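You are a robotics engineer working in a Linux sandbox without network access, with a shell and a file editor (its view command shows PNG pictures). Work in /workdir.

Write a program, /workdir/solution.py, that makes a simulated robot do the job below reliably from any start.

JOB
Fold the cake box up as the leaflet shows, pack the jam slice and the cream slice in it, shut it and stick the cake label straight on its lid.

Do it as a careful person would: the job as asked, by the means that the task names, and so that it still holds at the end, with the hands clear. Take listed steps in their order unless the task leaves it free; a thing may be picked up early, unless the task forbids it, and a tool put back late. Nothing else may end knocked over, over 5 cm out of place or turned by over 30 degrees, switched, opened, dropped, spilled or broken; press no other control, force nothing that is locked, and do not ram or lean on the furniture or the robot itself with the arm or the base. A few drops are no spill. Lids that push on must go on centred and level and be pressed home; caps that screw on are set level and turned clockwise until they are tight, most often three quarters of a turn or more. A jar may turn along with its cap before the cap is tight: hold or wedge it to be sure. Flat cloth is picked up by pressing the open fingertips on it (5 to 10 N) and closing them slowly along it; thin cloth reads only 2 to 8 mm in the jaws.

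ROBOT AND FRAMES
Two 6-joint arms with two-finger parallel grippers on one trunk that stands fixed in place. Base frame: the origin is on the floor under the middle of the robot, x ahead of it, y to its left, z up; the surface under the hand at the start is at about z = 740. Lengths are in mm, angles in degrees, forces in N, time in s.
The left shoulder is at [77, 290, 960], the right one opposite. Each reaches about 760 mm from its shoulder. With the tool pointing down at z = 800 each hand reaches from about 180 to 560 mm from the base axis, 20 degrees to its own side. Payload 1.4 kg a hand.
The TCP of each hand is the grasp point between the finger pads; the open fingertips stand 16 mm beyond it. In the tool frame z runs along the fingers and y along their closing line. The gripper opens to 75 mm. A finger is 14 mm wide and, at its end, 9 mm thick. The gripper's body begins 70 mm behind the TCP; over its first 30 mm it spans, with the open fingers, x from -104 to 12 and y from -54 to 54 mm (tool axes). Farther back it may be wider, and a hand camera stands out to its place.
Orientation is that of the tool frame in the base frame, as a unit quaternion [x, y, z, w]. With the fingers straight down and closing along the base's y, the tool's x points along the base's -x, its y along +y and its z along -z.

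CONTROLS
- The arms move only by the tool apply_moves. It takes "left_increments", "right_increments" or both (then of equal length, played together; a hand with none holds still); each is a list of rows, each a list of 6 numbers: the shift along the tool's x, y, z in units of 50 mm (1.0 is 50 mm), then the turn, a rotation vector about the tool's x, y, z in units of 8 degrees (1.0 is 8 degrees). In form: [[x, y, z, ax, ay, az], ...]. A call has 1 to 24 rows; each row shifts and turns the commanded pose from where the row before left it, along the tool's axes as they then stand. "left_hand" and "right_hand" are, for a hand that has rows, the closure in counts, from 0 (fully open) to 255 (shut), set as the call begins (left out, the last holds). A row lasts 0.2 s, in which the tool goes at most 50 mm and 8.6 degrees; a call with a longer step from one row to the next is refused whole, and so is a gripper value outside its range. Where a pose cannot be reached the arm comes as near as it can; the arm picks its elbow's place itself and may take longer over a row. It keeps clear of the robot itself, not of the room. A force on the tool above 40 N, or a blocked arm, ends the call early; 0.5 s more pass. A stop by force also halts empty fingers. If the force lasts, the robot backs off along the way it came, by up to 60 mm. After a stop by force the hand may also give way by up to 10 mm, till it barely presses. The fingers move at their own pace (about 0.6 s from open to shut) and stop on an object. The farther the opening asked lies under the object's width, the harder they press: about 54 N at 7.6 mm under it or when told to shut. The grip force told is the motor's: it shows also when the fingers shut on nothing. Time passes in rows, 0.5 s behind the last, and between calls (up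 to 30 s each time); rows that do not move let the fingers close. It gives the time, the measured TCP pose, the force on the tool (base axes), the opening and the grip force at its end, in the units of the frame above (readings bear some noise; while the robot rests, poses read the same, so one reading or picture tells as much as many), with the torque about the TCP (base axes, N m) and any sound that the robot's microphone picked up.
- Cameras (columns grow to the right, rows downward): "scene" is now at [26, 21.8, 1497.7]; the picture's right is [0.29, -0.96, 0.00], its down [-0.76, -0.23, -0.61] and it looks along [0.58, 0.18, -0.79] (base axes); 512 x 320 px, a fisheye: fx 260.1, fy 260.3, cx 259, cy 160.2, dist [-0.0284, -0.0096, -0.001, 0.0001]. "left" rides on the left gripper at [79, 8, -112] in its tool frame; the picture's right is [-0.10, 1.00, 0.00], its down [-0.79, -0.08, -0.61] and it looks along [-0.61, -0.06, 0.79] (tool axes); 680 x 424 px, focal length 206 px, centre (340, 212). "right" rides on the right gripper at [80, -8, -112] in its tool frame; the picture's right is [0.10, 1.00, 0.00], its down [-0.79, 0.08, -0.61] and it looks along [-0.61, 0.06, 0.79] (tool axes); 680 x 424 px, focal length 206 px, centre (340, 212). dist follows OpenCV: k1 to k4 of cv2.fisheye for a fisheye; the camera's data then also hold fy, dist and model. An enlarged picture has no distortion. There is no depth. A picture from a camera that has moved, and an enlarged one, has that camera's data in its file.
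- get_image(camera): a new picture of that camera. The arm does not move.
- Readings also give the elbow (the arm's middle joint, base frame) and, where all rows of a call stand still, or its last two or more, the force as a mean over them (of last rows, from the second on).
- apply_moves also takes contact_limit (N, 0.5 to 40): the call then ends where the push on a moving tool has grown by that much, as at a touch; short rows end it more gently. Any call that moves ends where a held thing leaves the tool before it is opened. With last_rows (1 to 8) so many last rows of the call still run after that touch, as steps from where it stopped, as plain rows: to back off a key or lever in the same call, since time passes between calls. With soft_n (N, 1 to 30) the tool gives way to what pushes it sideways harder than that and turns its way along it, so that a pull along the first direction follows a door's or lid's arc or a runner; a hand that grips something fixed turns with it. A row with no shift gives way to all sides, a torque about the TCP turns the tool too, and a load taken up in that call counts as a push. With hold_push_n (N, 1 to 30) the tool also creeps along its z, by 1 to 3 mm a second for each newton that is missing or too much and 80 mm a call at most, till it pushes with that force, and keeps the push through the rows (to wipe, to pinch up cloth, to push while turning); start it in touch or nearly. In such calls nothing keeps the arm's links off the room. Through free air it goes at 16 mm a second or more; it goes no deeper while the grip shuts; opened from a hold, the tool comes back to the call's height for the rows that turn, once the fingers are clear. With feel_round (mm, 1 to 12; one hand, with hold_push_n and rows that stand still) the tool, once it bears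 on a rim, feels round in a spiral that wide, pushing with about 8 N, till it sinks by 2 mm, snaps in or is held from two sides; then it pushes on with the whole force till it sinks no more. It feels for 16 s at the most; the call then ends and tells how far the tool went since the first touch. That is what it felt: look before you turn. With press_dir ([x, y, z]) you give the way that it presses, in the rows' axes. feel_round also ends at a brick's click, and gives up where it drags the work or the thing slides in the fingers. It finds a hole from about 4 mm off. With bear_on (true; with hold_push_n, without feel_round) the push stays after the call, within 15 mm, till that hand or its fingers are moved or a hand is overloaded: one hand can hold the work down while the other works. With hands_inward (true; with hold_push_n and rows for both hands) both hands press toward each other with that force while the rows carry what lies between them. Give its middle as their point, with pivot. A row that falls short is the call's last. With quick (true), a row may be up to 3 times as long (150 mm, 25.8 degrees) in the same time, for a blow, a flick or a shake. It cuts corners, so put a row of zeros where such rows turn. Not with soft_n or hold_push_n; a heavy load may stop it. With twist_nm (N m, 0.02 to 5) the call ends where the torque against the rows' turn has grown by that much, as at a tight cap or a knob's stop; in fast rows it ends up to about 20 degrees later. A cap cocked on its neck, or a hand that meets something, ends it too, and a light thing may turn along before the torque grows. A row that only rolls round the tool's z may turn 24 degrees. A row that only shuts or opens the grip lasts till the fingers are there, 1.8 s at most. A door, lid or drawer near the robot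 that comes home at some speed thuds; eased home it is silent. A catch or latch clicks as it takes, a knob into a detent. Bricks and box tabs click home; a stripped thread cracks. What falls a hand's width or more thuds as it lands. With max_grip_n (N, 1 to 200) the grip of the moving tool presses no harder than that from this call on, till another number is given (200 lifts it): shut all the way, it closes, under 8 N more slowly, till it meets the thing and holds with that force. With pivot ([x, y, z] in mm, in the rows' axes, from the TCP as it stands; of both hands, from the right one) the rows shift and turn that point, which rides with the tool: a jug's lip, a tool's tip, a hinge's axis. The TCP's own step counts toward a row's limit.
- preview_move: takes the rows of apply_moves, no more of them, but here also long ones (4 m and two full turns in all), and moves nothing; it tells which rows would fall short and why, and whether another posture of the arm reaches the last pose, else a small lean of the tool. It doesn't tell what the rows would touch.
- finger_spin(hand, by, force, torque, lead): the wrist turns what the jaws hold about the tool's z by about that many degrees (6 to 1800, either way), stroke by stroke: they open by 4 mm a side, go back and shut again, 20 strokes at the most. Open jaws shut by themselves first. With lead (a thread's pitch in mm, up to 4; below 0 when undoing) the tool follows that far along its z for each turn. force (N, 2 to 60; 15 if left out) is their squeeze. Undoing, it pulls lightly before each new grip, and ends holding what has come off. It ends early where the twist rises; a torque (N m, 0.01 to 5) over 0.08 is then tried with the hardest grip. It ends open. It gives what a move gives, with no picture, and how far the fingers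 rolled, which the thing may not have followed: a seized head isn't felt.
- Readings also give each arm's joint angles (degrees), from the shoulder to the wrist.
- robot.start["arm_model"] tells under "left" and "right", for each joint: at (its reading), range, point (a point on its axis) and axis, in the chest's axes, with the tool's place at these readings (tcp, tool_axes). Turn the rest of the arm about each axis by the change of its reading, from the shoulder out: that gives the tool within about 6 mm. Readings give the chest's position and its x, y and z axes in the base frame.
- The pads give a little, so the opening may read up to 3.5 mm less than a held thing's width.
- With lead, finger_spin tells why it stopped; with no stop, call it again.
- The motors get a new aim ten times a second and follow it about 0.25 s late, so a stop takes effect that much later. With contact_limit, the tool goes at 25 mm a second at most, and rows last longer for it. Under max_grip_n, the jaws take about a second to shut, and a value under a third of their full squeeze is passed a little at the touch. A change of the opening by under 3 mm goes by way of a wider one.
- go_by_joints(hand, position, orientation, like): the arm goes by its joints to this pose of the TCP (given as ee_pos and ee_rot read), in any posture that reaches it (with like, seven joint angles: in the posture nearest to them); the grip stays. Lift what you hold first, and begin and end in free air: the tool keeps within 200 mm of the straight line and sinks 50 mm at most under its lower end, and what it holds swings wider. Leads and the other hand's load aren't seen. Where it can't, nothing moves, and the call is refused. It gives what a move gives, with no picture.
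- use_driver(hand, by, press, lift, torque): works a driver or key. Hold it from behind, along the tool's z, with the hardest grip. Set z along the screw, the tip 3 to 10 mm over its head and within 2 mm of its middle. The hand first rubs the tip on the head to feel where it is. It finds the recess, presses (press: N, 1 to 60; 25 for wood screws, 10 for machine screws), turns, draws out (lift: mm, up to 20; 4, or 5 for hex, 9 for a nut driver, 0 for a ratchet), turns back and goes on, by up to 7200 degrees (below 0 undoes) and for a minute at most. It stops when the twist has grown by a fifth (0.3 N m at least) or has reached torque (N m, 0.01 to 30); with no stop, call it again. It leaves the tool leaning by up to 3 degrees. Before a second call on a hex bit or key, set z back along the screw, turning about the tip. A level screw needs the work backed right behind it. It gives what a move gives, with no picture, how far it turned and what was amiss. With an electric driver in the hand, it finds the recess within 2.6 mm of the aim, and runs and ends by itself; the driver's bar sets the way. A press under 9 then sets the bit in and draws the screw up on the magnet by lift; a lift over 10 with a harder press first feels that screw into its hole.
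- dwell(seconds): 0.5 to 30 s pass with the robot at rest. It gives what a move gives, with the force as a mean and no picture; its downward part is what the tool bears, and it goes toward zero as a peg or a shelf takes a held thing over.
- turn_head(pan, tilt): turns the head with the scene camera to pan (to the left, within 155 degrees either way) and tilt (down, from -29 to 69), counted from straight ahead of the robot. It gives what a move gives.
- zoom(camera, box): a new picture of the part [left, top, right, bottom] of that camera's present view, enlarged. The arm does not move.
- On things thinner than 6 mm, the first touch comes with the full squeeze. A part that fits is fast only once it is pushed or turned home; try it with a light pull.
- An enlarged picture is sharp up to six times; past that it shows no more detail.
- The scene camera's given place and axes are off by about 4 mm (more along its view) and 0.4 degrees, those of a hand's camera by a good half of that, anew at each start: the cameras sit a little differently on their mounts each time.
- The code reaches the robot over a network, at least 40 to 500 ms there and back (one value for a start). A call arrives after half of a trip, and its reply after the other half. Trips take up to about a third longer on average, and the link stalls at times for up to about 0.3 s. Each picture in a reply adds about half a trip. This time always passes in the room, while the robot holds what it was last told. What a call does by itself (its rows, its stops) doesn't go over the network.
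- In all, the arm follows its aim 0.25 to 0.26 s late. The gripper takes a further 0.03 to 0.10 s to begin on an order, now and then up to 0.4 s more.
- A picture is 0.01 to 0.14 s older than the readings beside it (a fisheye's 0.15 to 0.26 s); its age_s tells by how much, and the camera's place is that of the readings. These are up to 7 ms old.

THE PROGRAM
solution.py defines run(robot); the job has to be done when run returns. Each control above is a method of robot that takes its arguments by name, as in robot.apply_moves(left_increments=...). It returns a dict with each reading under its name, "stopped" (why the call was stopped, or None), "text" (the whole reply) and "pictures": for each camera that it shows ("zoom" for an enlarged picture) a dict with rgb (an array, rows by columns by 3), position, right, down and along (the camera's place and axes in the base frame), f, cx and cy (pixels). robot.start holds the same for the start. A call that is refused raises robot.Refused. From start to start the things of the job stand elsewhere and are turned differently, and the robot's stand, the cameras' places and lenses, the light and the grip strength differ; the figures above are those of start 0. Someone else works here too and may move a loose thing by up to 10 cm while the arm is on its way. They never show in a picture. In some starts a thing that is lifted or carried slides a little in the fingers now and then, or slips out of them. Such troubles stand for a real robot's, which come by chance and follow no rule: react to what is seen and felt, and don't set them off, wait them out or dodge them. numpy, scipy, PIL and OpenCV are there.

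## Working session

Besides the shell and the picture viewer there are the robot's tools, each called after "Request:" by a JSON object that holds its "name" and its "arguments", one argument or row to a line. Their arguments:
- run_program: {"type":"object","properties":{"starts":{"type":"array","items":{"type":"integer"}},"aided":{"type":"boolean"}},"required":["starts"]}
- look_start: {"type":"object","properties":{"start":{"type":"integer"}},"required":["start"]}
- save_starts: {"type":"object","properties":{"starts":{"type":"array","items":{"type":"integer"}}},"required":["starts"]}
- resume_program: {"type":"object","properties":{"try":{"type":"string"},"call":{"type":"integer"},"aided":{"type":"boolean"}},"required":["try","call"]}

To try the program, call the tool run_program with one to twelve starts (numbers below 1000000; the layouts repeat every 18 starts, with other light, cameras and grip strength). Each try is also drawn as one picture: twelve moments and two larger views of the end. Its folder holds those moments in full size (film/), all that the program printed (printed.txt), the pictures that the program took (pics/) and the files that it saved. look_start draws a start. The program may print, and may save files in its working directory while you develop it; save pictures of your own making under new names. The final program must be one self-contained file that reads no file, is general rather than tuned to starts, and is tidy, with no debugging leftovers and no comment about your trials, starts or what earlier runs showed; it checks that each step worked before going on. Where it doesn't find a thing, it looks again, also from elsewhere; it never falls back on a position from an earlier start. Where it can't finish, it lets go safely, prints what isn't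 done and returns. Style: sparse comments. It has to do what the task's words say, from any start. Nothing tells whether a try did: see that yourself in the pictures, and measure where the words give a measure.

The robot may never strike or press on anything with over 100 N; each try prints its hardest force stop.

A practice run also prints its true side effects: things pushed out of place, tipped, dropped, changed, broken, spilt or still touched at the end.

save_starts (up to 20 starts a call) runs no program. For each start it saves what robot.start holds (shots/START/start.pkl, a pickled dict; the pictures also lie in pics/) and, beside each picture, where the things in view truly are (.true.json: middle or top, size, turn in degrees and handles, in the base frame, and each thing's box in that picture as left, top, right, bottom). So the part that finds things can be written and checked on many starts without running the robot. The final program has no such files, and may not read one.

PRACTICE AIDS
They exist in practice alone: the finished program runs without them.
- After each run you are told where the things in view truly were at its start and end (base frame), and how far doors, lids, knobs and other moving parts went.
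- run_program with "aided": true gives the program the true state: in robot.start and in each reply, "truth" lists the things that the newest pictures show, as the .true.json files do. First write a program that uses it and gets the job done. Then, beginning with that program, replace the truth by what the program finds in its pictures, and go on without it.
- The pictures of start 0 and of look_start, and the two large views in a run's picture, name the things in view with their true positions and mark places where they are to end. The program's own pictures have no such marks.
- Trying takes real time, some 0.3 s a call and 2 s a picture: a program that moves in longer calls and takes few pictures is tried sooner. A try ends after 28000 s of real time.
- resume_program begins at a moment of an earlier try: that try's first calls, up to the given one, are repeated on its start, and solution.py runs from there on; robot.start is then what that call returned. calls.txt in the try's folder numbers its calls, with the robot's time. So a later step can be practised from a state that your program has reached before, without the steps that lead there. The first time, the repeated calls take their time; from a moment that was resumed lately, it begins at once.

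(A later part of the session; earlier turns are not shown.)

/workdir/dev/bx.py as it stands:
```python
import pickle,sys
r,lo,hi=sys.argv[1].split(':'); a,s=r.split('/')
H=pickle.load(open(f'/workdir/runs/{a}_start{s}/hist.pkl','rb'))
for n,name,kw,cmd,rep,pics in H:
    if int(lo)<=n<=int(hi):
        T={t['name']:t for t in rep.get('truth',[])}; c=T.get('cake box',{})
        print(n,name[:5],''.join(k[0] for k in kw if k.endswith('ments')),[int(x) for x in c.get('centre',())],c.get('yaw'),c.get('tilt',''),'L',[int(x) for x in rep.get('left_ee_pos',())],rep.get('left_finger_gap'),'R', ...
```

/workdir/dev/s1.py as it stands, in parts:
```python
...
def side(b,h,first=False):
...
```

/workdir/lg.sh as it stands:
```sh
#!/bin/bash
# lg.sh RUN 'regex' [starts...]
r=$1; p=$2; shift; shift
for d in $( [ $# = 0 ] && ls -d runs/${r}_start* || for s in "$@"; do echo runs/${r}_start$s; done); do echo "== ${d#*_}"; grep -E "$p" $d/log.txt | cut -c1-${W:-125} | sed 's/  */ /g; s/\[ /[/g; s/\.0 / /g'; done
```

```bash
cd /workdir; W=150 ./lg.sh 080 '^(2[5-9]|3|4)[0-9]+ .*(held|pull| 75 fw|down|upright| 11 fw|slide|side|wing)|click|TRAY' 3 1 10 | sed -E 's/^([0-9]+) [0-9]+/\1/; s/[lr][fb]e=(8[7-9]|9[0-2]) //g' | grep -v 'lw=.* l=.* |.*wing'
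```

```text
== start3
295 held fw=91 bw=87? | 361 -18 -89 [-50 -48 26] [2 6 -9]
297 pull fw=91 bw=87? rbe=74 row=50 rwt=52 riw=-1 | 360 -19 -89 1 [112 -6 69] [-3 3 0]
304 75 fw=92 bw=69 row=83 rwt=78 riw=2 | 360 -17 -89 [90 3 43] [-2 1 1]
307 down fw=92 bw=69 row=89 rwt=77 riw=68 | 361 -17 -89 [89 -9 3] [-3 4 -10]
310 down fw=88 bw=69 row=88 rwt=85 riw=60 | 361 -17 -89 [89 -9 3] [-3 4 -10]
315 ear held fw=87 bw=69? lbe=74 llw=76? | 361 -17 -89 [-93 26 32] [1 2 1]
316 upright fw=87 bw=69? lbe=76 llw=76? | 361 -17 -89 [-92 22 29] [1 -2 -9]
321 11 fw=87 bw=69? row=90 rwt=65 riw=110 | 360 -16 -90 [84 -9 4] [2 0 -3]
324 slide fw=87? bw=69? row=90 rwt=64 riw=116 | 359 -18 -90 [87 -9 3] [2 0 -14]
328 slide fw=87? bw=69? row=90 rwt=64 riw=116 | 359 -19 -90 [87 -9 3] [2 0 -17]
332 slide fw=87? bw=69? row=90 rwt=65 riw=115 | 358 -19 -90 [87 -6 3] [1 1 -12]
336 slide fw=87? bw=69? row=90 rwt=65 riw=114 | 358 -19 -90 [88 -7 3] [2 -1 -15]
 if not home and not hasattr(type(b.r),'physical'): raise RuntimeError('no click')
RuntimeError: no click
== start1
288 held fw=91 bw=86? | 384 -19 -90 [-51 -44 29] [2 1 -11]
290 pull fw=91 bw=86? rbe=75 row=50 rwt=50 riw=0 | 384 -20 -90 1 [113 -9 69] [-10 8 1]
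297 75 fw=91 bw=70 rbe=84 row=78 rwt=74 riw=3 | 384 -19 -90 [95 1 46] [-6 5 -2]
300 down fw=91 bw=70? row=88 rwt=87 riw=61 | 384 -19 -90 [91 -14 2] [-3 3 -10]
303 down fw=84 bw=69 row=88 rwt=87 riw=61 | 384 -19 -90 [91 -14 2] [-3 3 -10]
308 ear held fw=84 bw=69? lbe=75 llw=79? | 384 -19 -91 [-93 26 33] [0 0 0]
309 upright fw=84 bw=69? lbe=76 llw=79? | 384 -19 -91 [-92 22 29] [1 -4 -9]
313 11 fw=83 bw=69? row=90 rwt=71 riw=108 | 385 -18 -91 [88 -12 3] [1 0 -4]
316 slide fw=83 bw=69? row=90 rwt=70 riw=110 | 385 -19 -91 [84 -10 2] [0 2 -13]
320 slide fw=83 bw=69? row=90 rwt=72 riw=109 | 385 -21 -91 [86 -9 1] [0 1 -16]
324 slide fw=83 bw=69? row=90 rwt=72 riw=108 | 385 -21 -91 [86 -7 2] [2 0 -11]
328 slide fw=83 bw=69? row=90 rwt=74 riw=106 | 385 -21 -91 [85 -8 2] [0 2 -14]
 if not home and not hasattr(type(b.r),'physical'): raise RuntimeError('no click')
RuntimeError: no click
== start10
301 held fw=90 bw=88? | 362 -2 -90 [-50 -46 27] [4 10 -10]
303 pull fw=89 bw=88? rfe=86 rbe=75 row=47 rwt=54 riw=1 | 366 -4 -90 2 [117 -6 67] [-4 1 1]
310 75 fw=89 bw=70 rbe=85 row=80 rwt=76 riw=5 | 365 -2 -90 [96 4 43] [-7 2 0]
313 down fw=90 bw=70 row=88 rwt=86 riw=56 | 365 -2 -90 [90 -9 4] [-2 1 -11]
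316 down fw=89 bw=70 row=88 rwt=86 riw=56 | 365 -2 -90 [90 -9 4] [-2 1 -11]
321 ear held fw=89 bw=70? lbe=74 llw=77? | 366 -2 -90 [-94 24 32] [7 9 0]
322 upright fw=89 bw=70? lbe=76 llw=77? | 366 -2 -90 [-93 22 30] [5 4 -9]
327 11 fw=89 bw=70? row=89 rwt=74 riw=102 | 366 0 -90 [86 -8 5] [0 1 -5]
330 slide fw=89 bw=70? row=90 rwt=82 riw=98 | 365 0 -90 [85 -10 3] [1 1 -15]
 [332] ['heard: click']
334 slide fw=89 bw=70? row=90 rwt=95 riw=85 | 365 0 -90 [85 -10 3] [0 2 -18]
338 side fw=89? bw=70? row=90 rwt=95 riw=85 | 365 0 -90 [121 -6 87] [-2 2 2]
350 held fw=92 bw=84 | 362 -4 -91 [50 -50 26] [0 4 -9]
357 pull fw=89 bw=84? lfe=74 lbe=74 low=14 lwt=84 liw=2 | 362 0 -90 6 [-131 -13 59] [8 4 6]
364 75 fw=91 bw=84 lfe=80 lbe=82 low=6 lwt=75? liw=8 | 363 -6 -91 1 [-95 -1 40] [2 1 2]
367 down fw=91 bw=91 lfe=124 lbe=95 low=0 lwt=134? liw=11 | 363 -6 -91 [-75 -11 13] [1 8 -15]
371 11 fw=90 bw=91? lfe=80 lbe=77 low=0 lwt=84 liw=2 | 365 -6 -91 [-92 -6 4] [6 4 -4]
374 slide fw=91 bw=91? low=0 lwt=84 liw=2 | 365 -5 -91 [-87 -6 2] [-1 -1 -13]
378 slide fw=92 bw=91? low=0 lwt=84 liw=2 | 365 -5 -91 [-88 -7 2] [2 2 -17]
382 slide fw=91 bw=91? low=0 lwt=84 liw=2 | 364 -4 -91 [-88 -7 3] [2 2 -12]
386 slide fw=91 bw=91? low=0 lwt=84 liw=2 | 364 -4 -91 [-88 -8 2] [2 2 -15]
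 hold_front(b,'right'); side(b,'left'); wing_in(b,'left'); let_go(b,'right'); where(b,*HANDS); b.angles(); need(b,low=(83,97),liw=(78,105)); print(
 if not home and not hasattr(type(b.r),'physical'): raise RuntimeError('no click')
RuntimeError: no click
```

```bash
cd /workdir && W=170 ./lg.sh 080 '^(3|4)[0-9]+ .*(held|upright|down| 11 fw|slide|wing|push|wedge|shut|tf=)|click|TRAY|pack|took|close|down |\[[34]' 11 | sed -E 's/^([0-9]+) [0-9]+/\1/; s/[lr][fb]e=(8[7-9]|9[0-2]) //g'; ./lg.sh 080 'lw=' 0 16
```

```text
== start11
box 0.81 [463.8 -63.7 740. ] 102.35975544430147 {'edge': 220.0, 'foot': 572.0, 'wall': 532.0, 'level': -0.006825923919677734}
jam slice 0.69 [462.7 186.5 767. ] -116 ([464.0, 190.0, 753.0], -115.0)
cake label 0.73 [450.4 -402.6 815. ] -86 ([452.0, -402.0, 815.0], -86.0)
 close cream slice 0.62 [0.2 -0.1 0. ] -0.4
 took cream slice -81.05103162541423 0 41.4
 close jam slice 0.4 [-1.2 1.7 0. ] 1.9
 took jam slice -115.05103162541423 0 41.6
159 carried | 358 -72 0 [136 -4 81] [43 28 10]
307 held fw=92 bw=86? | 361 -22 -90 [-51 -46 24] [-1 -2 -7]
319 down fw=92 bw=70? row=88 rwt=72 riw=76 | 362 -21 -90 [90 -11 4] [-5 6 -11]
322 down fw=86 bw=69 row=88 rwt=75 riw=72 | 362 -21 -90 [90 -11 4] [-5 6 -11]
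327 ear held fw=86 bw=69? lbe=74 llw=76? | 363 -21 -91 [-92 28 33] [-1 -2 0]
328 upright fw=85 bw=69? lbe=75 llw=76? | 362 -21 -91 [-92 19 26] [-1 -3 -8]
 [329] ['stopped in row 4 (right hand): the held thing left the tool; the commanded pose is now the measured one']
 [331] ['stopped in row 4 (right hand): the held thing left the tool; the commanded pose is now the measured one']
 [333] ['stopped in row 3 (right hand): the held thing left the tool; the commanded pose is now the measured one']
334 11 fw=84 bw=69? row=89 rwt=75 riw=101 | 364 -22 -91 [86 -9 4] [0 2 -4]
 [337] ['heard: click']
337 slide fw=84 bw=69? row=90 rwt=94 riw=87 | 364 -22 -90 [85 -8 3] [0 2 -14]
[346] [364.0, -24.0, 741.0] -91 0 {'lfe': 75, 'liw': 7, 'low': 0, 'lwt': 62, 'rbe': 89, 'rfe': 89, 'riw': 86, 'rlw': 76, 'row': 89, 'rwt': 93}
353 held fw=91 bw=83 | 364 -23 -91 [52 -47 26] [-2 8 -10]
360 pull fw=91 bw=83? lbe=80 low=46 lwt=53 liw=3 | 366 -20 -90 1 [-118 -12 66] [3 2 1]
370 down fw=91 bw=83? low=89 lwt=99 liw=49 | 365 -23 -91 [-92 -17 2] [1 2 -10]
 [372] ['stopped in row 3 (left hand): the held thing left the tool; the commanded pose is now the measured one']
374 11 fw=91 bw=83? low=90 lwt=74 liw=101 | 366 -24 -91 [-87 -13 2] [-3 0 -3]
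 [376] ['heard: click']
377 slide fw=91 bw=83? low=90 lwt=91 liw=89 | 366 -24 -91 [-86 -9 7] [0 2 -17]
386 wing in llw=120 l=-65 bw=86? | 366 -24 -91 [-72 90 95] [5 11 2]
387 wing llw=89 l=-65? bw=86 | 366 -24 -91 [-112 81 128] [-3 -9 -1]
[392] [366.0, -24.0, 741.0] -90 0 {'lfe': 89, 'liw': 87, 'low': 89, 'lwt': 91, 'rbe': 89, 'rfe': 89, 'riw': 86, 'rlw': 76, 'row': 89, 'rwt': 93}
TRAY 392
 close jam slice 0.74 [-1.3 1.8 0. ] -0.2
 took jam slice -0.051031625414225346 20 41.7
 down 41.9
 packed (array([33., 13., 21.]), 85.05103162541423, 90)
 close cream slice 0.7 [-1.4 2. 0. ] -0.6
 took cream slice -0.051031625414225346 20 41.5
 down 41.5
 packed (array([-33.4, 3.1, 15. ]), 268.0510316254142, 0)
441 held fw=90 bw=83 | 352 -168 -95 [-39 -41 32] [1 3 -5]
446 wing in rlw=118 l=-66 bw=83? | 352 -168 -95 [75 92 92] [-2 -3 -1]
447 wing rlw=86 l=-66 bw=83 | 352 -168 -95 [113 82 125] [2 5 3]
453 push fw=90 bw=84 l=-39 tf=82 llw=83 rlw=86 | 352 -168 -95 [50 129 148] [0 -2 -1]
454 push fw=90 bw=84? l=9 tf=118 llw=83 rlw=86 | 352 -168 -95 [54 45 130] [0 0 -4]
455 push fw=90 bw=84? l=2 tf=115 llw=83 rlw=86 | 352 -168 -95 [56 34 116] [0 3 -1]
456 push fw=90 bw=84? l=-1 tf=114 llw=83 rlw=86 | 352 -168 -95 [55 38 112] [0 0 -2]
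461 wedge fw=90 bw=84 l=1 tf=116 llw=83 rlw=86 | 349 -166 -96 [53 34 109] [-1 -5 -7]
462 125 fw=90 bw=84 l=14 tf=114 llw=83 rlw=86 | 349 -166 -96 [53 18 106] [-1 -6 -7]
463 138 fw=90 bw=84 l=27 tf=113 llw=83 rlw=86 | 349 -165 -96 [52 6 98] [-2 -4 -9]
464 148 fw=90 bw=84 l=39 tf=113 llw=86 rlw=86 | 350 -164 -97 2 [50 -1 90] [3 0 -10]
465 157 fw=90 bw=84 l=47 tf=113 llw=87 rlw=87 | 350 -164 -97 6 [52 1 86] [-2 0 -11]
466 (158, 20) fw=90 bw=85 l=32 tf=104 llw=88 rlw=86 | 350 -158 -98 [47 2 87] [0 -1 -9]
467 (159, 8) fw=90 bw=87 l=16 tf=66 llw=88 rlw=92 | 303 -155 -98 [55 -34 70] [-4 3 -5]
468 (161, 0) fw=90 bw=88 l=12 tf=68 llw=88 rlw=86 | 296 -152 -103 [56 -49 67] [-1 3 -1]
469 (172, 6) fw=90 bw=88 l=8 tf=80 llw=88 rlw=86 | 298 -150 -104 [55 -48 63] [0 6 -6]
470 (180, 7) fw=90 bw=88 l=17 tf=81 llw=88 rlw=86 | 299 -150 -104 8 [56 -41 60] [0 1 -11]
471 (181, 12) fw=90 bw=87 l=27 tf=81 llw=88 rlw=86 | 300 -150 -104 16 [56 -35 57] [-2 1 -14]
472 shut fw=90 bw=87 l=6 tf=65 llw=88 rlw=86 | 300 -150 -103 [51 -42 124] [3 -4 0]
[474] [300.0, -150.0, 741.0] -103 0 {'bw': 87, 'fw': 90, 'llw': 87, 'l': -5, 'rbe': 89, 'rfe': 89, 'riw': 86, 'rlw': 85, 'row': 89, 'rwt': 93, 'tf': 61}
 pack(b,SLICES[0],33); pack(b,SLICES[1],-31); where(b,*HANDS); hold_front(b,'left',42,42,4); wing_in(b,'right'); shut(b); where(b,*HANDS); b.angles(); need(b,l=(75,100
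== start0
119 192 95 rlw=102 l=0 | 348 -12 -91 [71 145 32] [-2 6 -1]
120 194 161 rlw=170 l=0 | 348 -12 -91 [49 145 13] [0 -2 -3]
122 198 wing rlw=88 l=0 | 348 -13 -91 [98 147 68] [-4 14 4]
135 218 95 llw=0 l=0 | 348 -13 -91 [-70 147 31] [0 -11 0]
136 220 161 llw=0 l=0 | 348 -13 -91 [-53 148 10] [-1 -12 -2]
138 224 wing llw=0 l=0 | 348 -13 -91 [-101 147 67] [11 33 8]
 sideflap(b,second); wing(b,'right'); wing(b,'left'); need(b,llw=(72,110),rlw=(72,110)); carry(b,'right',1,*S2)
RuntimeError: llw=0.4
== start16
111 228 95 rlw=0 l=0 | 362 67 -89 [68 147 33] [-13 46 1]
112 230 161 rlw=0 l=0 | 362 67 -89 [51 146 10] [-7 22 -3]
114 235 wing rlw=0 l=0 | 362 66 -89 [97 149 66] [-19 47 11]
127 260 95 llw=103 l=0 | 362 66 -89 [-71 146 30] [1 7 0]
128 263 161 llw=160 l=0 | 362 66 -89 [-51 146 14] [1 4 -4]
129 264 4.322068991171766 llw=172 l=0 | 362 66 -89 [-50 146 11] [1 6 -4]
131 269 wing llw=92 l=0 | 362 66 -89 [-98 148 68] [2 10 3]
 sideflap(b,second); wing(b,'right'); wing(b,'left'); need(b,llw=(72,110),rlw=(72,110)); carry(b,'right',1,*S2)
RuntimeError: rlw=0.2
```

```bash
cd /workdir
python3 dev/bx.py 080/11:392:432 | awk '$2=="apply"||NR==1' | cut -c1-100 | awk 'NR%1==0' | head -30
```

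```text
392 zoom  [366, -24, 741] -90.0 0 L [] None R [] None 
393 apply l [366, -24, 741] -90.0 0 L [268, 321, 1021] 0.0 R [298, -284, 924] 23.9 
394 apply r [366, -24, 741] -90.0 0 L [268, 321, 1021] 0.0 R [298, -284, 924] 23.9 
397 apply l [366, -24, 741] -90.0 0 L [495, 320, 814] 68.1 R [298, -284, 925] 23.9 
398 apply l [366, -24, 741] -90.0 0 L [494, 314, 811] 68.1 R [298, -284, 925] 23.9 
400 apply l [366, -24, 741] -90.0 0 L [495, 316, 769] 68.1 R [298, -284, 925] 23.9 
401 apply l [366, -24, 741] -90.0 0 L [494, 316, 767] 41.7 R [298, -284, 925] 23.9 
402 apply l [366, -24, 741] -90.0 0 L [493, 316, 816] 41.7 R [298, -284, 925] 23.9 
403 apply l [329, -142, 741] -100.0 0 L [360, -60, 826] 41.7 R [298, -284, 925] 23.9 
404 apply l [329, -144, 741] -100.0 0 L [360, -63, 826] 41.7 R [298, -284, 925] 23.9 
405 apply l [329, -146, 741] -101.0 0 L [360, -65, 826] 41.7 R [298, -284, 925] 23.9 
407 apply l [337, -159, 741] -102.0 0 L [372, -77, 815] 41.7 R [299, -284, 925] 23.9 
408 apply l [339, -163, 741] -102.0 0 L [374, -84, 790] 42.1 R [299, -284, 925] 23.9 
409 apply l [340, -163, 741] -102.0 0 L [376, -83, 790] 41.9 R [299, -284, 925] 23.9 
410 apply l [343, -164, 742] -101.0 1 L [368, -73, 782] 49.8 R [299, -284, 925] 23.9 
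411 apply l [345, -155, 741] -95.0 0 L [359, -62, 854] 49.8 R [299, -284, 925] 23.9 
413 apply l [345, -155, 741] -95.0 0 L [269, 320, 1023] 49.8 R [299, -284, 925] 23.9 
414 apply r [345, -155, 741] -95.0 0 L [269, 320, 1023] 49.8 R [299, -284, 925] 23.9 
417 apply l [345, -155, 741] -95.0 0 L [396, 351, 817] 67.8 R [299, -284, 925] 23.9 
418 apply l [345, -155, 741] -95.0 0 L [397, 351, 809] 67.8 R [299, -284, 925] 23.9 
420 apply l [345, -155, 741] -95.0 0 L [398, 350, 769] 67.8 R [299, -284, 925] 23.9 
421 apply l [345, -155, 741] -95.0 0 L [396, 350, 767] 41.5 R [299, -284, 925] 23.9 
422 apply l [345, -155, 741] -95.0 0 L [393, 350, 818] 41.5 R [299, -284, 925] 23.9 
423 apply l [345, -155, 741] -95.0 0 L [341, -129, 828] 41.5 R [299, -284, 925] 23.9 
424 apply l [345, -155, 741] -95.0 0 L [341, -130, 827] 41.5 R [299, -284, 925] 23.9 
425 apply l [345, -155, 741] -95.0 0 L [341, -130, 827] 41.5 R [299, -284, 925] 23.9 
427 apply l [345, -155, 741] -95.0 0 L [342, -130, 774] 41.5 R [299, -284, 925] 23.9 
428 apply l [345, -155, 741] -95.0 0 L [341, -131, 775] 41.5 R [299, -284, 925] 23.9 
429 apply l [345, -155, 741] -95.0 0 L [344, -132, 774] 41.5 R [299, -284, 925] 23.9 
430 apply l [345, -155, 741] -95.0 0 L [343, -131, 771] 50.7 R [299, -284, 925] 23.9 
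```

```bash
cd /workdir; wc -l dev/*.py; cat dev/lib2.py
```

```text
     7 dev/bx.py
    34 dev/cal.py
    27 dev/cal1.py
    27 dev/cal2.py
    46 dev/cal3.py
    79 dev/cal4.py
    21 dev/cal5.py
    56 dev/cal6.py
    17 dev/cal7.py
    30 dev/cal8.py
    26 dev/card.py
    18 dev/coll1.py
    54 dev/coll2.py
    27 dev/coll3.py
    33 dev/coll4.py
    13 dev/coll5.py
    25 dev/deck1.py
    24 dev/e1.py
    24 dev/e10.py
     7 dev/e11.py
     7 dev/e12.py
    12 dev/e13.py
    18 dev/e14.py
    20 dev/e15.py
    17 dev/e16.py
    23 dev/e17.py
     4 dev/e18.py
    12 dev/e19.py
    20 dev/e2.py
    11 dev/e20.py
    12 dev/e21.py
    15 dev/e22.py
    13 dev/e23.py
    32 dev/e24.py
    16 dev/e25.py
     4 dev/e26.py
    23 dev/e27.py
    26 dev/e28.py
    34 dev/e29.py
    14 dev/e3.py
    36 dev/e30.py
     3 dev/e31.py
    13 dev/e32.py
     4 dev/e33.py
     5 dev/e34.py
    15 dev/e35.py
    25 dev/e36.py
    18 dev/e37.py
    24 dev/e38.py
     7 dev/e39.py
     9 dev/e4.py
    14 dev/e40.py
    18 dev/e41.py
     5 dev/e42.py
    23 dev/e43.py
    16 dev/e5.py
    17 dev/e6.py
    14 dev/e7.py
    17 dev/e8.py
    17 dev/e9.py
     9 dev/ed.py
    90 dev/fake.py
   106 dev/fake2.py
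   109 dev/fr.py
    16 dev/geo.py
    32 dev/geo2.py
     7 dev/ha.py
     8 dev/hl.py
     7 dev/hs.py
    14 dev/kin.py
    18 dev/kp.py
    11 dev/kp2.py
    18 dev/label0.py
    19 dev/lay.py
   100 dev/lib0.py
   138 dev/lib1.py
   175 dev/lib2.py
    14 dev/lid.py
    12 dev/m1.py
    33 dev/m2.py
    14 dev/off.py
     9 dev/pk.py
     8 dev/recal.py
    18 dev/rect.py
   156 dev/s1.py
   140 dev/s1_old.py
    16 dev/s2.py
    21 dev/s3.py
    20 dev/sup.py
    11 dev/t_hold.py
     6 dev/tr.py
    78 dev/vis.py
    52 dev/vis0.py
    22 dev/x0.py
    29 dev/x1.py
    40 dev/x2.py
    49 dev/x3.py
    34 dev/x4.py
  2887 total
import numpy as np, cv2, time, pickle, re
from scipy.spatial.transform import Rotation as Rot
np.set_printoptions(precision=1, suppress=True, linewidth=200)
RESUME=None
HANDS=('left','right')
def V(*a): return np.array(a,float)
def norm(v): return float(np.sqrt(np.dot(v,v)))
def unit(v):
    v=np.asarray(v,float); return v/norm(v)
def cross(a,b): return np.array([a[1]*b[2]-a[2]*b[1],a[2]*b[0]-a[0]*b[2],a[0]*b[1]-a[1]*b[0]])
def expm(w): return cv2.Rodrigues(np.radians(np.asarray(w,float)))[0]
def logm(R): return np.degrees(Rot.from_matrix(R).as_rotvec())
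def rot(axis,deg): return expm(unit(axis)*deg)
def sind(a): return np.sin(np.radians(a))
def cosd(a): return np.cos(np.radians(a))
X,Y,Z=np.eye(3)
DOWN=np.diag([-1.,1,-1])
def frame(z,x):
    z=unit(z); x=unit(np.asarray(x,float)-z*np.dot(x,z)); return np.column_stack([x,cross(z,x),z])
def tip(p,R,off=(0,0,16),F=None): return (np.asarray(p,float)-R@V(*off),R,F,off)
JP=V([60,300,919],[80,300,960],[80,300,1224],[325,300,1284],[364.5,300,1210],[325,300,1174.7])
JA=V([0,0,-1],[0,1,0],[0,1,0],[0,1,0],[1,0,0],[0,0,1])
Q0=V(0,0,90,90,90,0); QLO=V(-148,-88,2,-88,2,-118); QHI=V(173,118,175,88,178,118)
KP=V(80,80,80,10,10,10)
def fk(h,q):
    m=V(1,1 if h=='left' else -1,1); pts=np.vstack([JP,(281,300,1043.7)])*m; ax=JA*(m if h=='left' else -m); R=DOWN
    for j in range(6):
        Q=expm(ax[j]*(q[j]-Q0[j])); o=pts[j].copy()
        pts[j:]=(pts[j:]-o)@Q.T+o; ax[j:]=ax[j:]@Q.T; R=Q@R
    p=pts[6]
    return p,R,np.vstack([np.cross(ax,p-pts[:6]).T,ax.T]),pts[:6]
def ik(h,p,R,q=None):
    """joint angles for a pose, whatever their stops, and by how far the arm is too short"""
    s=1 if h=='left' else -1; w=p+R@V(-44,0,-166.3)-(60,s*300,960); q1=np.degrees(np.arctan2(-s*w[1],w[0])); M=expm(Z*s*q1)@R@DOWN
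    pitch=np.arctan2(M[0,2],M[2,2]); x=np.hypot(w[0],w[1])-20+74*np.sin(pitch); z=w[2]+74*np.cos(pitch); upper,fore=264,252.24
    bend=np.arccos(np.clip((x*x+z*z-upper**2-fore**2)/(2*upper*fore),-1,1)); q2=np.degrees(np.arctan2(x,z)-np.arctan2(fore*np.sin(bend),upper+fore*np.cos(bend))); q4=np.degrees(bend)+13.761
    return V(q1,q2,q4,np.degrees(pitch)-q2-q4+180,90-s*np.degrees(np.arcsin(np.clip(M[1,2],-1,1))),s*np.degrees(np.arctan2(M[1,0],M[1,1]))),max(np.hypot(x,z)-upper-fore,0)
def slack(h,p,R,q=None):
    q,e=ik(h,p,R)
    return min((q-QLO).min(),(QHI-q).min(),q[2]-30)-e
MID=V(20,40,90,50,90,0); GAIN=1-V(7,0,2.5,7,3.5,0)/1000; PLAY=V(.16,0,0,.06,.04,.03); HOME=V(0,45,85,50,90,0)
def arm_shift(h,error):
    """the joints' zero errors turn the tool but hardly move it at HOME; the shoulders sag a little"""
    s=1 if h=='left' else -1; Q=expm((.41*s,-.22,0)); o=V(60,300*s,919)
    return o-Q@o+error[6:]+fk(h,HOME)[0]-fk(h,HOME+error[:6])[0],Q
def true_pose(h,q,error):
    t,Q=arm_shift(h,error); p,R=fk(h,MID+(q-MID)*GAIN+error[:6])[:2]
    return t+Q@p,Q@R
def on_deck(p,R):
    camera=p+R@V(79,0,-112)
    return camera[0]<194 and camera[2]<894
def joints(r,h): return np.delete(V(*r[h+'_joint angles']),2)
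def proj(c,P):
    d=np.asarray(P,float)-c['position']; x,y,z=d@c['right'],d@c['down'],d@c['along']
    if c.get('model')=='fisheye':
        r=np.hypot(x,y)+1e-9; t=np.arctan2(r,z); k=c['dist']; td=t*(1+k[0]*t**2+k[1]*t**4+k[2]*t**6+k[3]*t**8)
        return np.stack([c['cx']+c['f']*td*x/r,c['cy']+c['fy']*td*y/r],-1)
    return np.stack([c['cx']+c['f']*x/z,c['cy']+c['f']*y/z],-1)
STD=('clock','left_','right_','chest','head pan','left joints','right joints')
class Bot:
    strict=True
    def __init__(s,robot):
        s.r=robot; s.last=s.reply=robot.start; s.n=0; s.log={}; s.mem={}; s.hist=[]; s.marks=[]
        s.off={h:np.zeros(9) for h in HANDS}
        s.cmd={h:s.read(h) for h in HANDS}; s.aim=dict(s.cmd)
        if RESUME:
            s.n,s.log=RESUME[0],pickle.loads(bytes.fromhex(RESUME[1])); s.cmd,s.aim,s.off,s.mem=pickle.loads(s.log[s.n])
    def call(s,name,**kw):
        r=getattr(s.r,name)(**kw); s.n+=1
        if 'left_ee_pos' in r: s.last=r
        s.reply=r
        ex=[l for l in r['text'].split('\n') if not l.startswith(STD) and l!='taken' and 'times; it has' not in l]
        if 'commanded pose is now the measured' in r['text']: s.cmd={h:s.read(h) for h in HANDS}
        elif 'out of reach' in r['text']: s.cmd.update({h:s.read(h) for h in HANDS if h+'_increments' in kw})
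        ex=[l[:200] for l in ex if not l.startswith('stops so far')]
        if ex: print(f'  [{s.n}]',ex)
        s.hist.append((s.n,name,kw,dict(s.cmd),{k:v for k,v in r.items() if k not in('pictures',)},{k:{a:b for a,b in v.items() if a!='rgb'} for k,v in r.get('pictures',{}).items()}))
        s.save()
        return r
    def dump(s):
        pickle.dump(s.hist,open('hist.pkl','wb')); pickle.dump((s.marks,s.off,s.mem),open('marks.pkl','wb')); pickle.dump(s.log,open('state.pkl','wb'))
    def save(s):
        s.log[s.n]=pickle.dumps((s.cmd,s.aim,s.off,{k:v for k,v in s.mem.items() if k!='head'}))
    def read(s,h):
        return np.array(s.last[h+'_ee_pos']),Rot.from_quat(s.last[h+'_ee_rot']).as_matrix()
    def q(s,h): return joints(s.last,h)
    def command(s,h,p,R,F=None,off=(0,0,16)):
        """what to ask for so that the tool truly gets to p, R and pushes there with the force F"""
        t,Q=arm_shift(h,s.off[h]); q=ik(h,Q.T@(p-t),Q.T@R)[0]; q=MID+(q-s.off[h][:6]-MID)/GAIN
        if F is not None: q=q+np.degrees(fk(h,q)[2].T@np.r_[F,cross(R@V(*off),F)]/1000/KP)
        return fk(h,q)[:2]
    def angles_now(s,h):
        q=ik(h,*s.read(h))[0]
        return q-PLAY*np.tanh((ik(h,*s.cmd[h])[0]-q)/.3)
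    def within_reach(s,h,p,R,F=None,off=(0,0,16)):
        """leans the tool toward the shoulder where the wrist would meet its stop"""
        point=p+R@V(*off); axis=cross((point-JP[0]*(1,1 if h=='left' else -1,1))*(1,1,0),Z)
        for lean in range(0,26,2):
            w=tip(point,rot(axis,lean)@R,off,F); q,e=ik(h,*w[:2],s.q(h))
            if q[3]-s.off[h][3]<83 and q[2]>28: break
        else: return p,R,F,off
        for _ in range(6):
            if on_deck(*w[:2]): w=tip(point,rot(Y,2)@w[1],off,F); lean+=2
        if lean and hasattr(type(s.r),'physical'): s.r.warn({h+' LEAN':(-lean,)})
        return w
    def pose(s,h): return true_pose(h,s.angles_now(h),s.off[h])
    def at(s,h,off=(0,0,16)):
        p,R=s.pose(h); return p+R@V(*off)
    def path(s,left=None,right=None,step=48,turn=8.5,hold=0,raw=False,**kw):
        """way points per hand; a bare number among them sets the length of the rows from there on"""
        T={}; pace={}
        for h,way in zip(HANDS,(left,right)):
            for w in way or ():
                if np.isscalar(w): pace[len(T.get(h,()))]=w
                else: T.setdefault(h,[]).append(w)
        if not raw:
            T={h:[s.within_reach(h,*w) for w in t] for h,t in T.items()}
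            if hasattr(type(s.r),'physical'): s.r.physical(s.aim,T,kw)
            for h,t in T.items(): s.aim[h]=t[-1]
            T={h:[s.command(h,*w) for w in t] for h,t in T.items()}
        poses={h:[s.cmd[h]] for h in T}
        for k in range(max(map(len,T.values()))):
            step=pace.get(k,step); legs={h:(*poses[h][-1],*t[min(k,len(t)-1)]) for h,t in T.items()}
            n=int(max(max(norm(p-p0)/step,norm(logm(R0.T@R))/turn) for p0,R0,p,R in legs.values()))+1
            for h,(p0,R0,p,R) in legs.items(): poses[h]+=[(p0+(p-p0)*i/n,R0@expm(logm(R0.T@R)*i/n)) for i in range(1,n+1)]
        poses={h:t+t[-1:]*hold for h,t in poses.items()}; N=len(poses[h])-1
        for i in range(0,N,24):
            part={h:t[i:i+25] for h,t in poses.items()}; s.cmd.update({h:t[-1] for h,t in part.items()}); before=dict(s.cmd)
            r=s.call('apply_moves',**{h+'_increments':[[*map(float,R0.T@(p-p0)/50),*map(float,logm(R0.T@R)/8)] for (p0,R0),(p,R) in zip(t,t[1:])] for h,t in part.items()},**kw)
            if 'left the tool' in r['text']:
                done=i+int(re.search(r'row (\d+)',r['text'])[1])
                return s.path(**{h:poses[h][min(done,N):] if h in T else [before[h]] for h in HANDS},raw=True,**kw)
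            if r['stopped'] or 'out of reach' in r['text']: raise RuntimeError('cut short')
        return s.last
    def move(s,left=None,right=None,**kw):
        return s.path(None if left is None else [left],None if right is None else [right],**kw)
    def still(s,hands,n=1,**kw):
        before=dict(s.cmd); r=s.call('apply_moves',**{h+'_increments':[[0.]*6]*n for h in hands},**kw)
        if r['stopped']: r=s.path(**{h:[before[h]] for h in HANDS},raw=True,hold=2,**kw)
        return r
    def grip(s,h,gap,n=1,**kw):
        return s.still([h],n,**{h+'_hand':int(round(np.clip(255*(1-gap/75),0,255)))},**kw)
    def settle(s,*hands,n=2,tol=.7):
        for _ in range(n):
            T={}
            for h in hands:
                p,R=s.pose(h); dp=s.aim[h][0]-p; w=logm(s.aim[h][1]@R.T)
                if norm(dp)>tol or norm(w)>tol: T[h]=(s.cmd[h][0]+dp,expm(w)@s.cmd[h][1])
            if not T: break
            s.move(**T,raw=True)
    def expect(s,*touch,**A): s.mem.setdefault('A',{}).update(A); s.mem['touch']=touch
    def local(s,p): return s.mem['B'].T@(p-s.mem['O']) if 'O' in s.mem else p
    def show(s,tag='',hands=HANDS,off=(0,0,16)):
        for h in hands:
            p,R=s.read(h); pc,Rc=s.cmd[h]; B=s.mem.get('B',np.eye(3)); Rt=B.T@s.pose(h)[1]
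            print(f'[{s.n}]',tag,h[0],s.local(s.at(h,off)),'lean',np.degrees(np.arctan2(-Rt[:2,2],-Rt[2,2])),'err',B.T@(p-pc),B.T@logm(R@Rc.T),'F',B.T@V(*s.last[h+'_force']),'q',np.round(s.q(h)).astype(int),'gap',s.last[h+'_finger_gap'],s.last[h+'_gripper_force'])
    def pic(s,cam): return s.call('get_image',camera=cam)['pictures'][cam]
    def zoom(s,cam,c,P,half):
        u,v=proj(c,P); H,W=c['rgb'].shape[:2]
        u=np.clip(u,half,W-half); v=np.clip(v,half,H-half)
        return s.call('zoom',camera=cam,box=[int(u-half),int(v-half),int(u+half),int(v+half)])['pictures']['zoom']
    def truth(s):
        return {t['name'].replace('cake box ',''):t for t in s.reply.get('truth',[])}
    def angles(s,tag=''):
        T=s.truth(); b=T.get('cake box',{})
        print(f'[{s.n}]',tag,b.get('centre'),b.get('yaw'),b.get('tilt'),{''.join(w[0] for w in n.split()):int(t['now']) for n,t in sorted(T.items()) if 'now' in t})
def run(robot):
    import contextlib,traceback
    b=Bot(robot); err='done'
    with open('log.txt','w') as f,contextlib.redirect_stdout(f) if not hasattr(type(robot),'physical') else contextlib.nullcontext():
        try: main(b)
        except Exception as e:
            err=repr(e)[:100]+' '+' '.join(f'{t.name}:{t.lineno}' for t in traceback.extract_tb(e.__traceback__)[1:5]); print(traceback.format_exc())
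        finally: b.dump()
    print(b.n,err)
```

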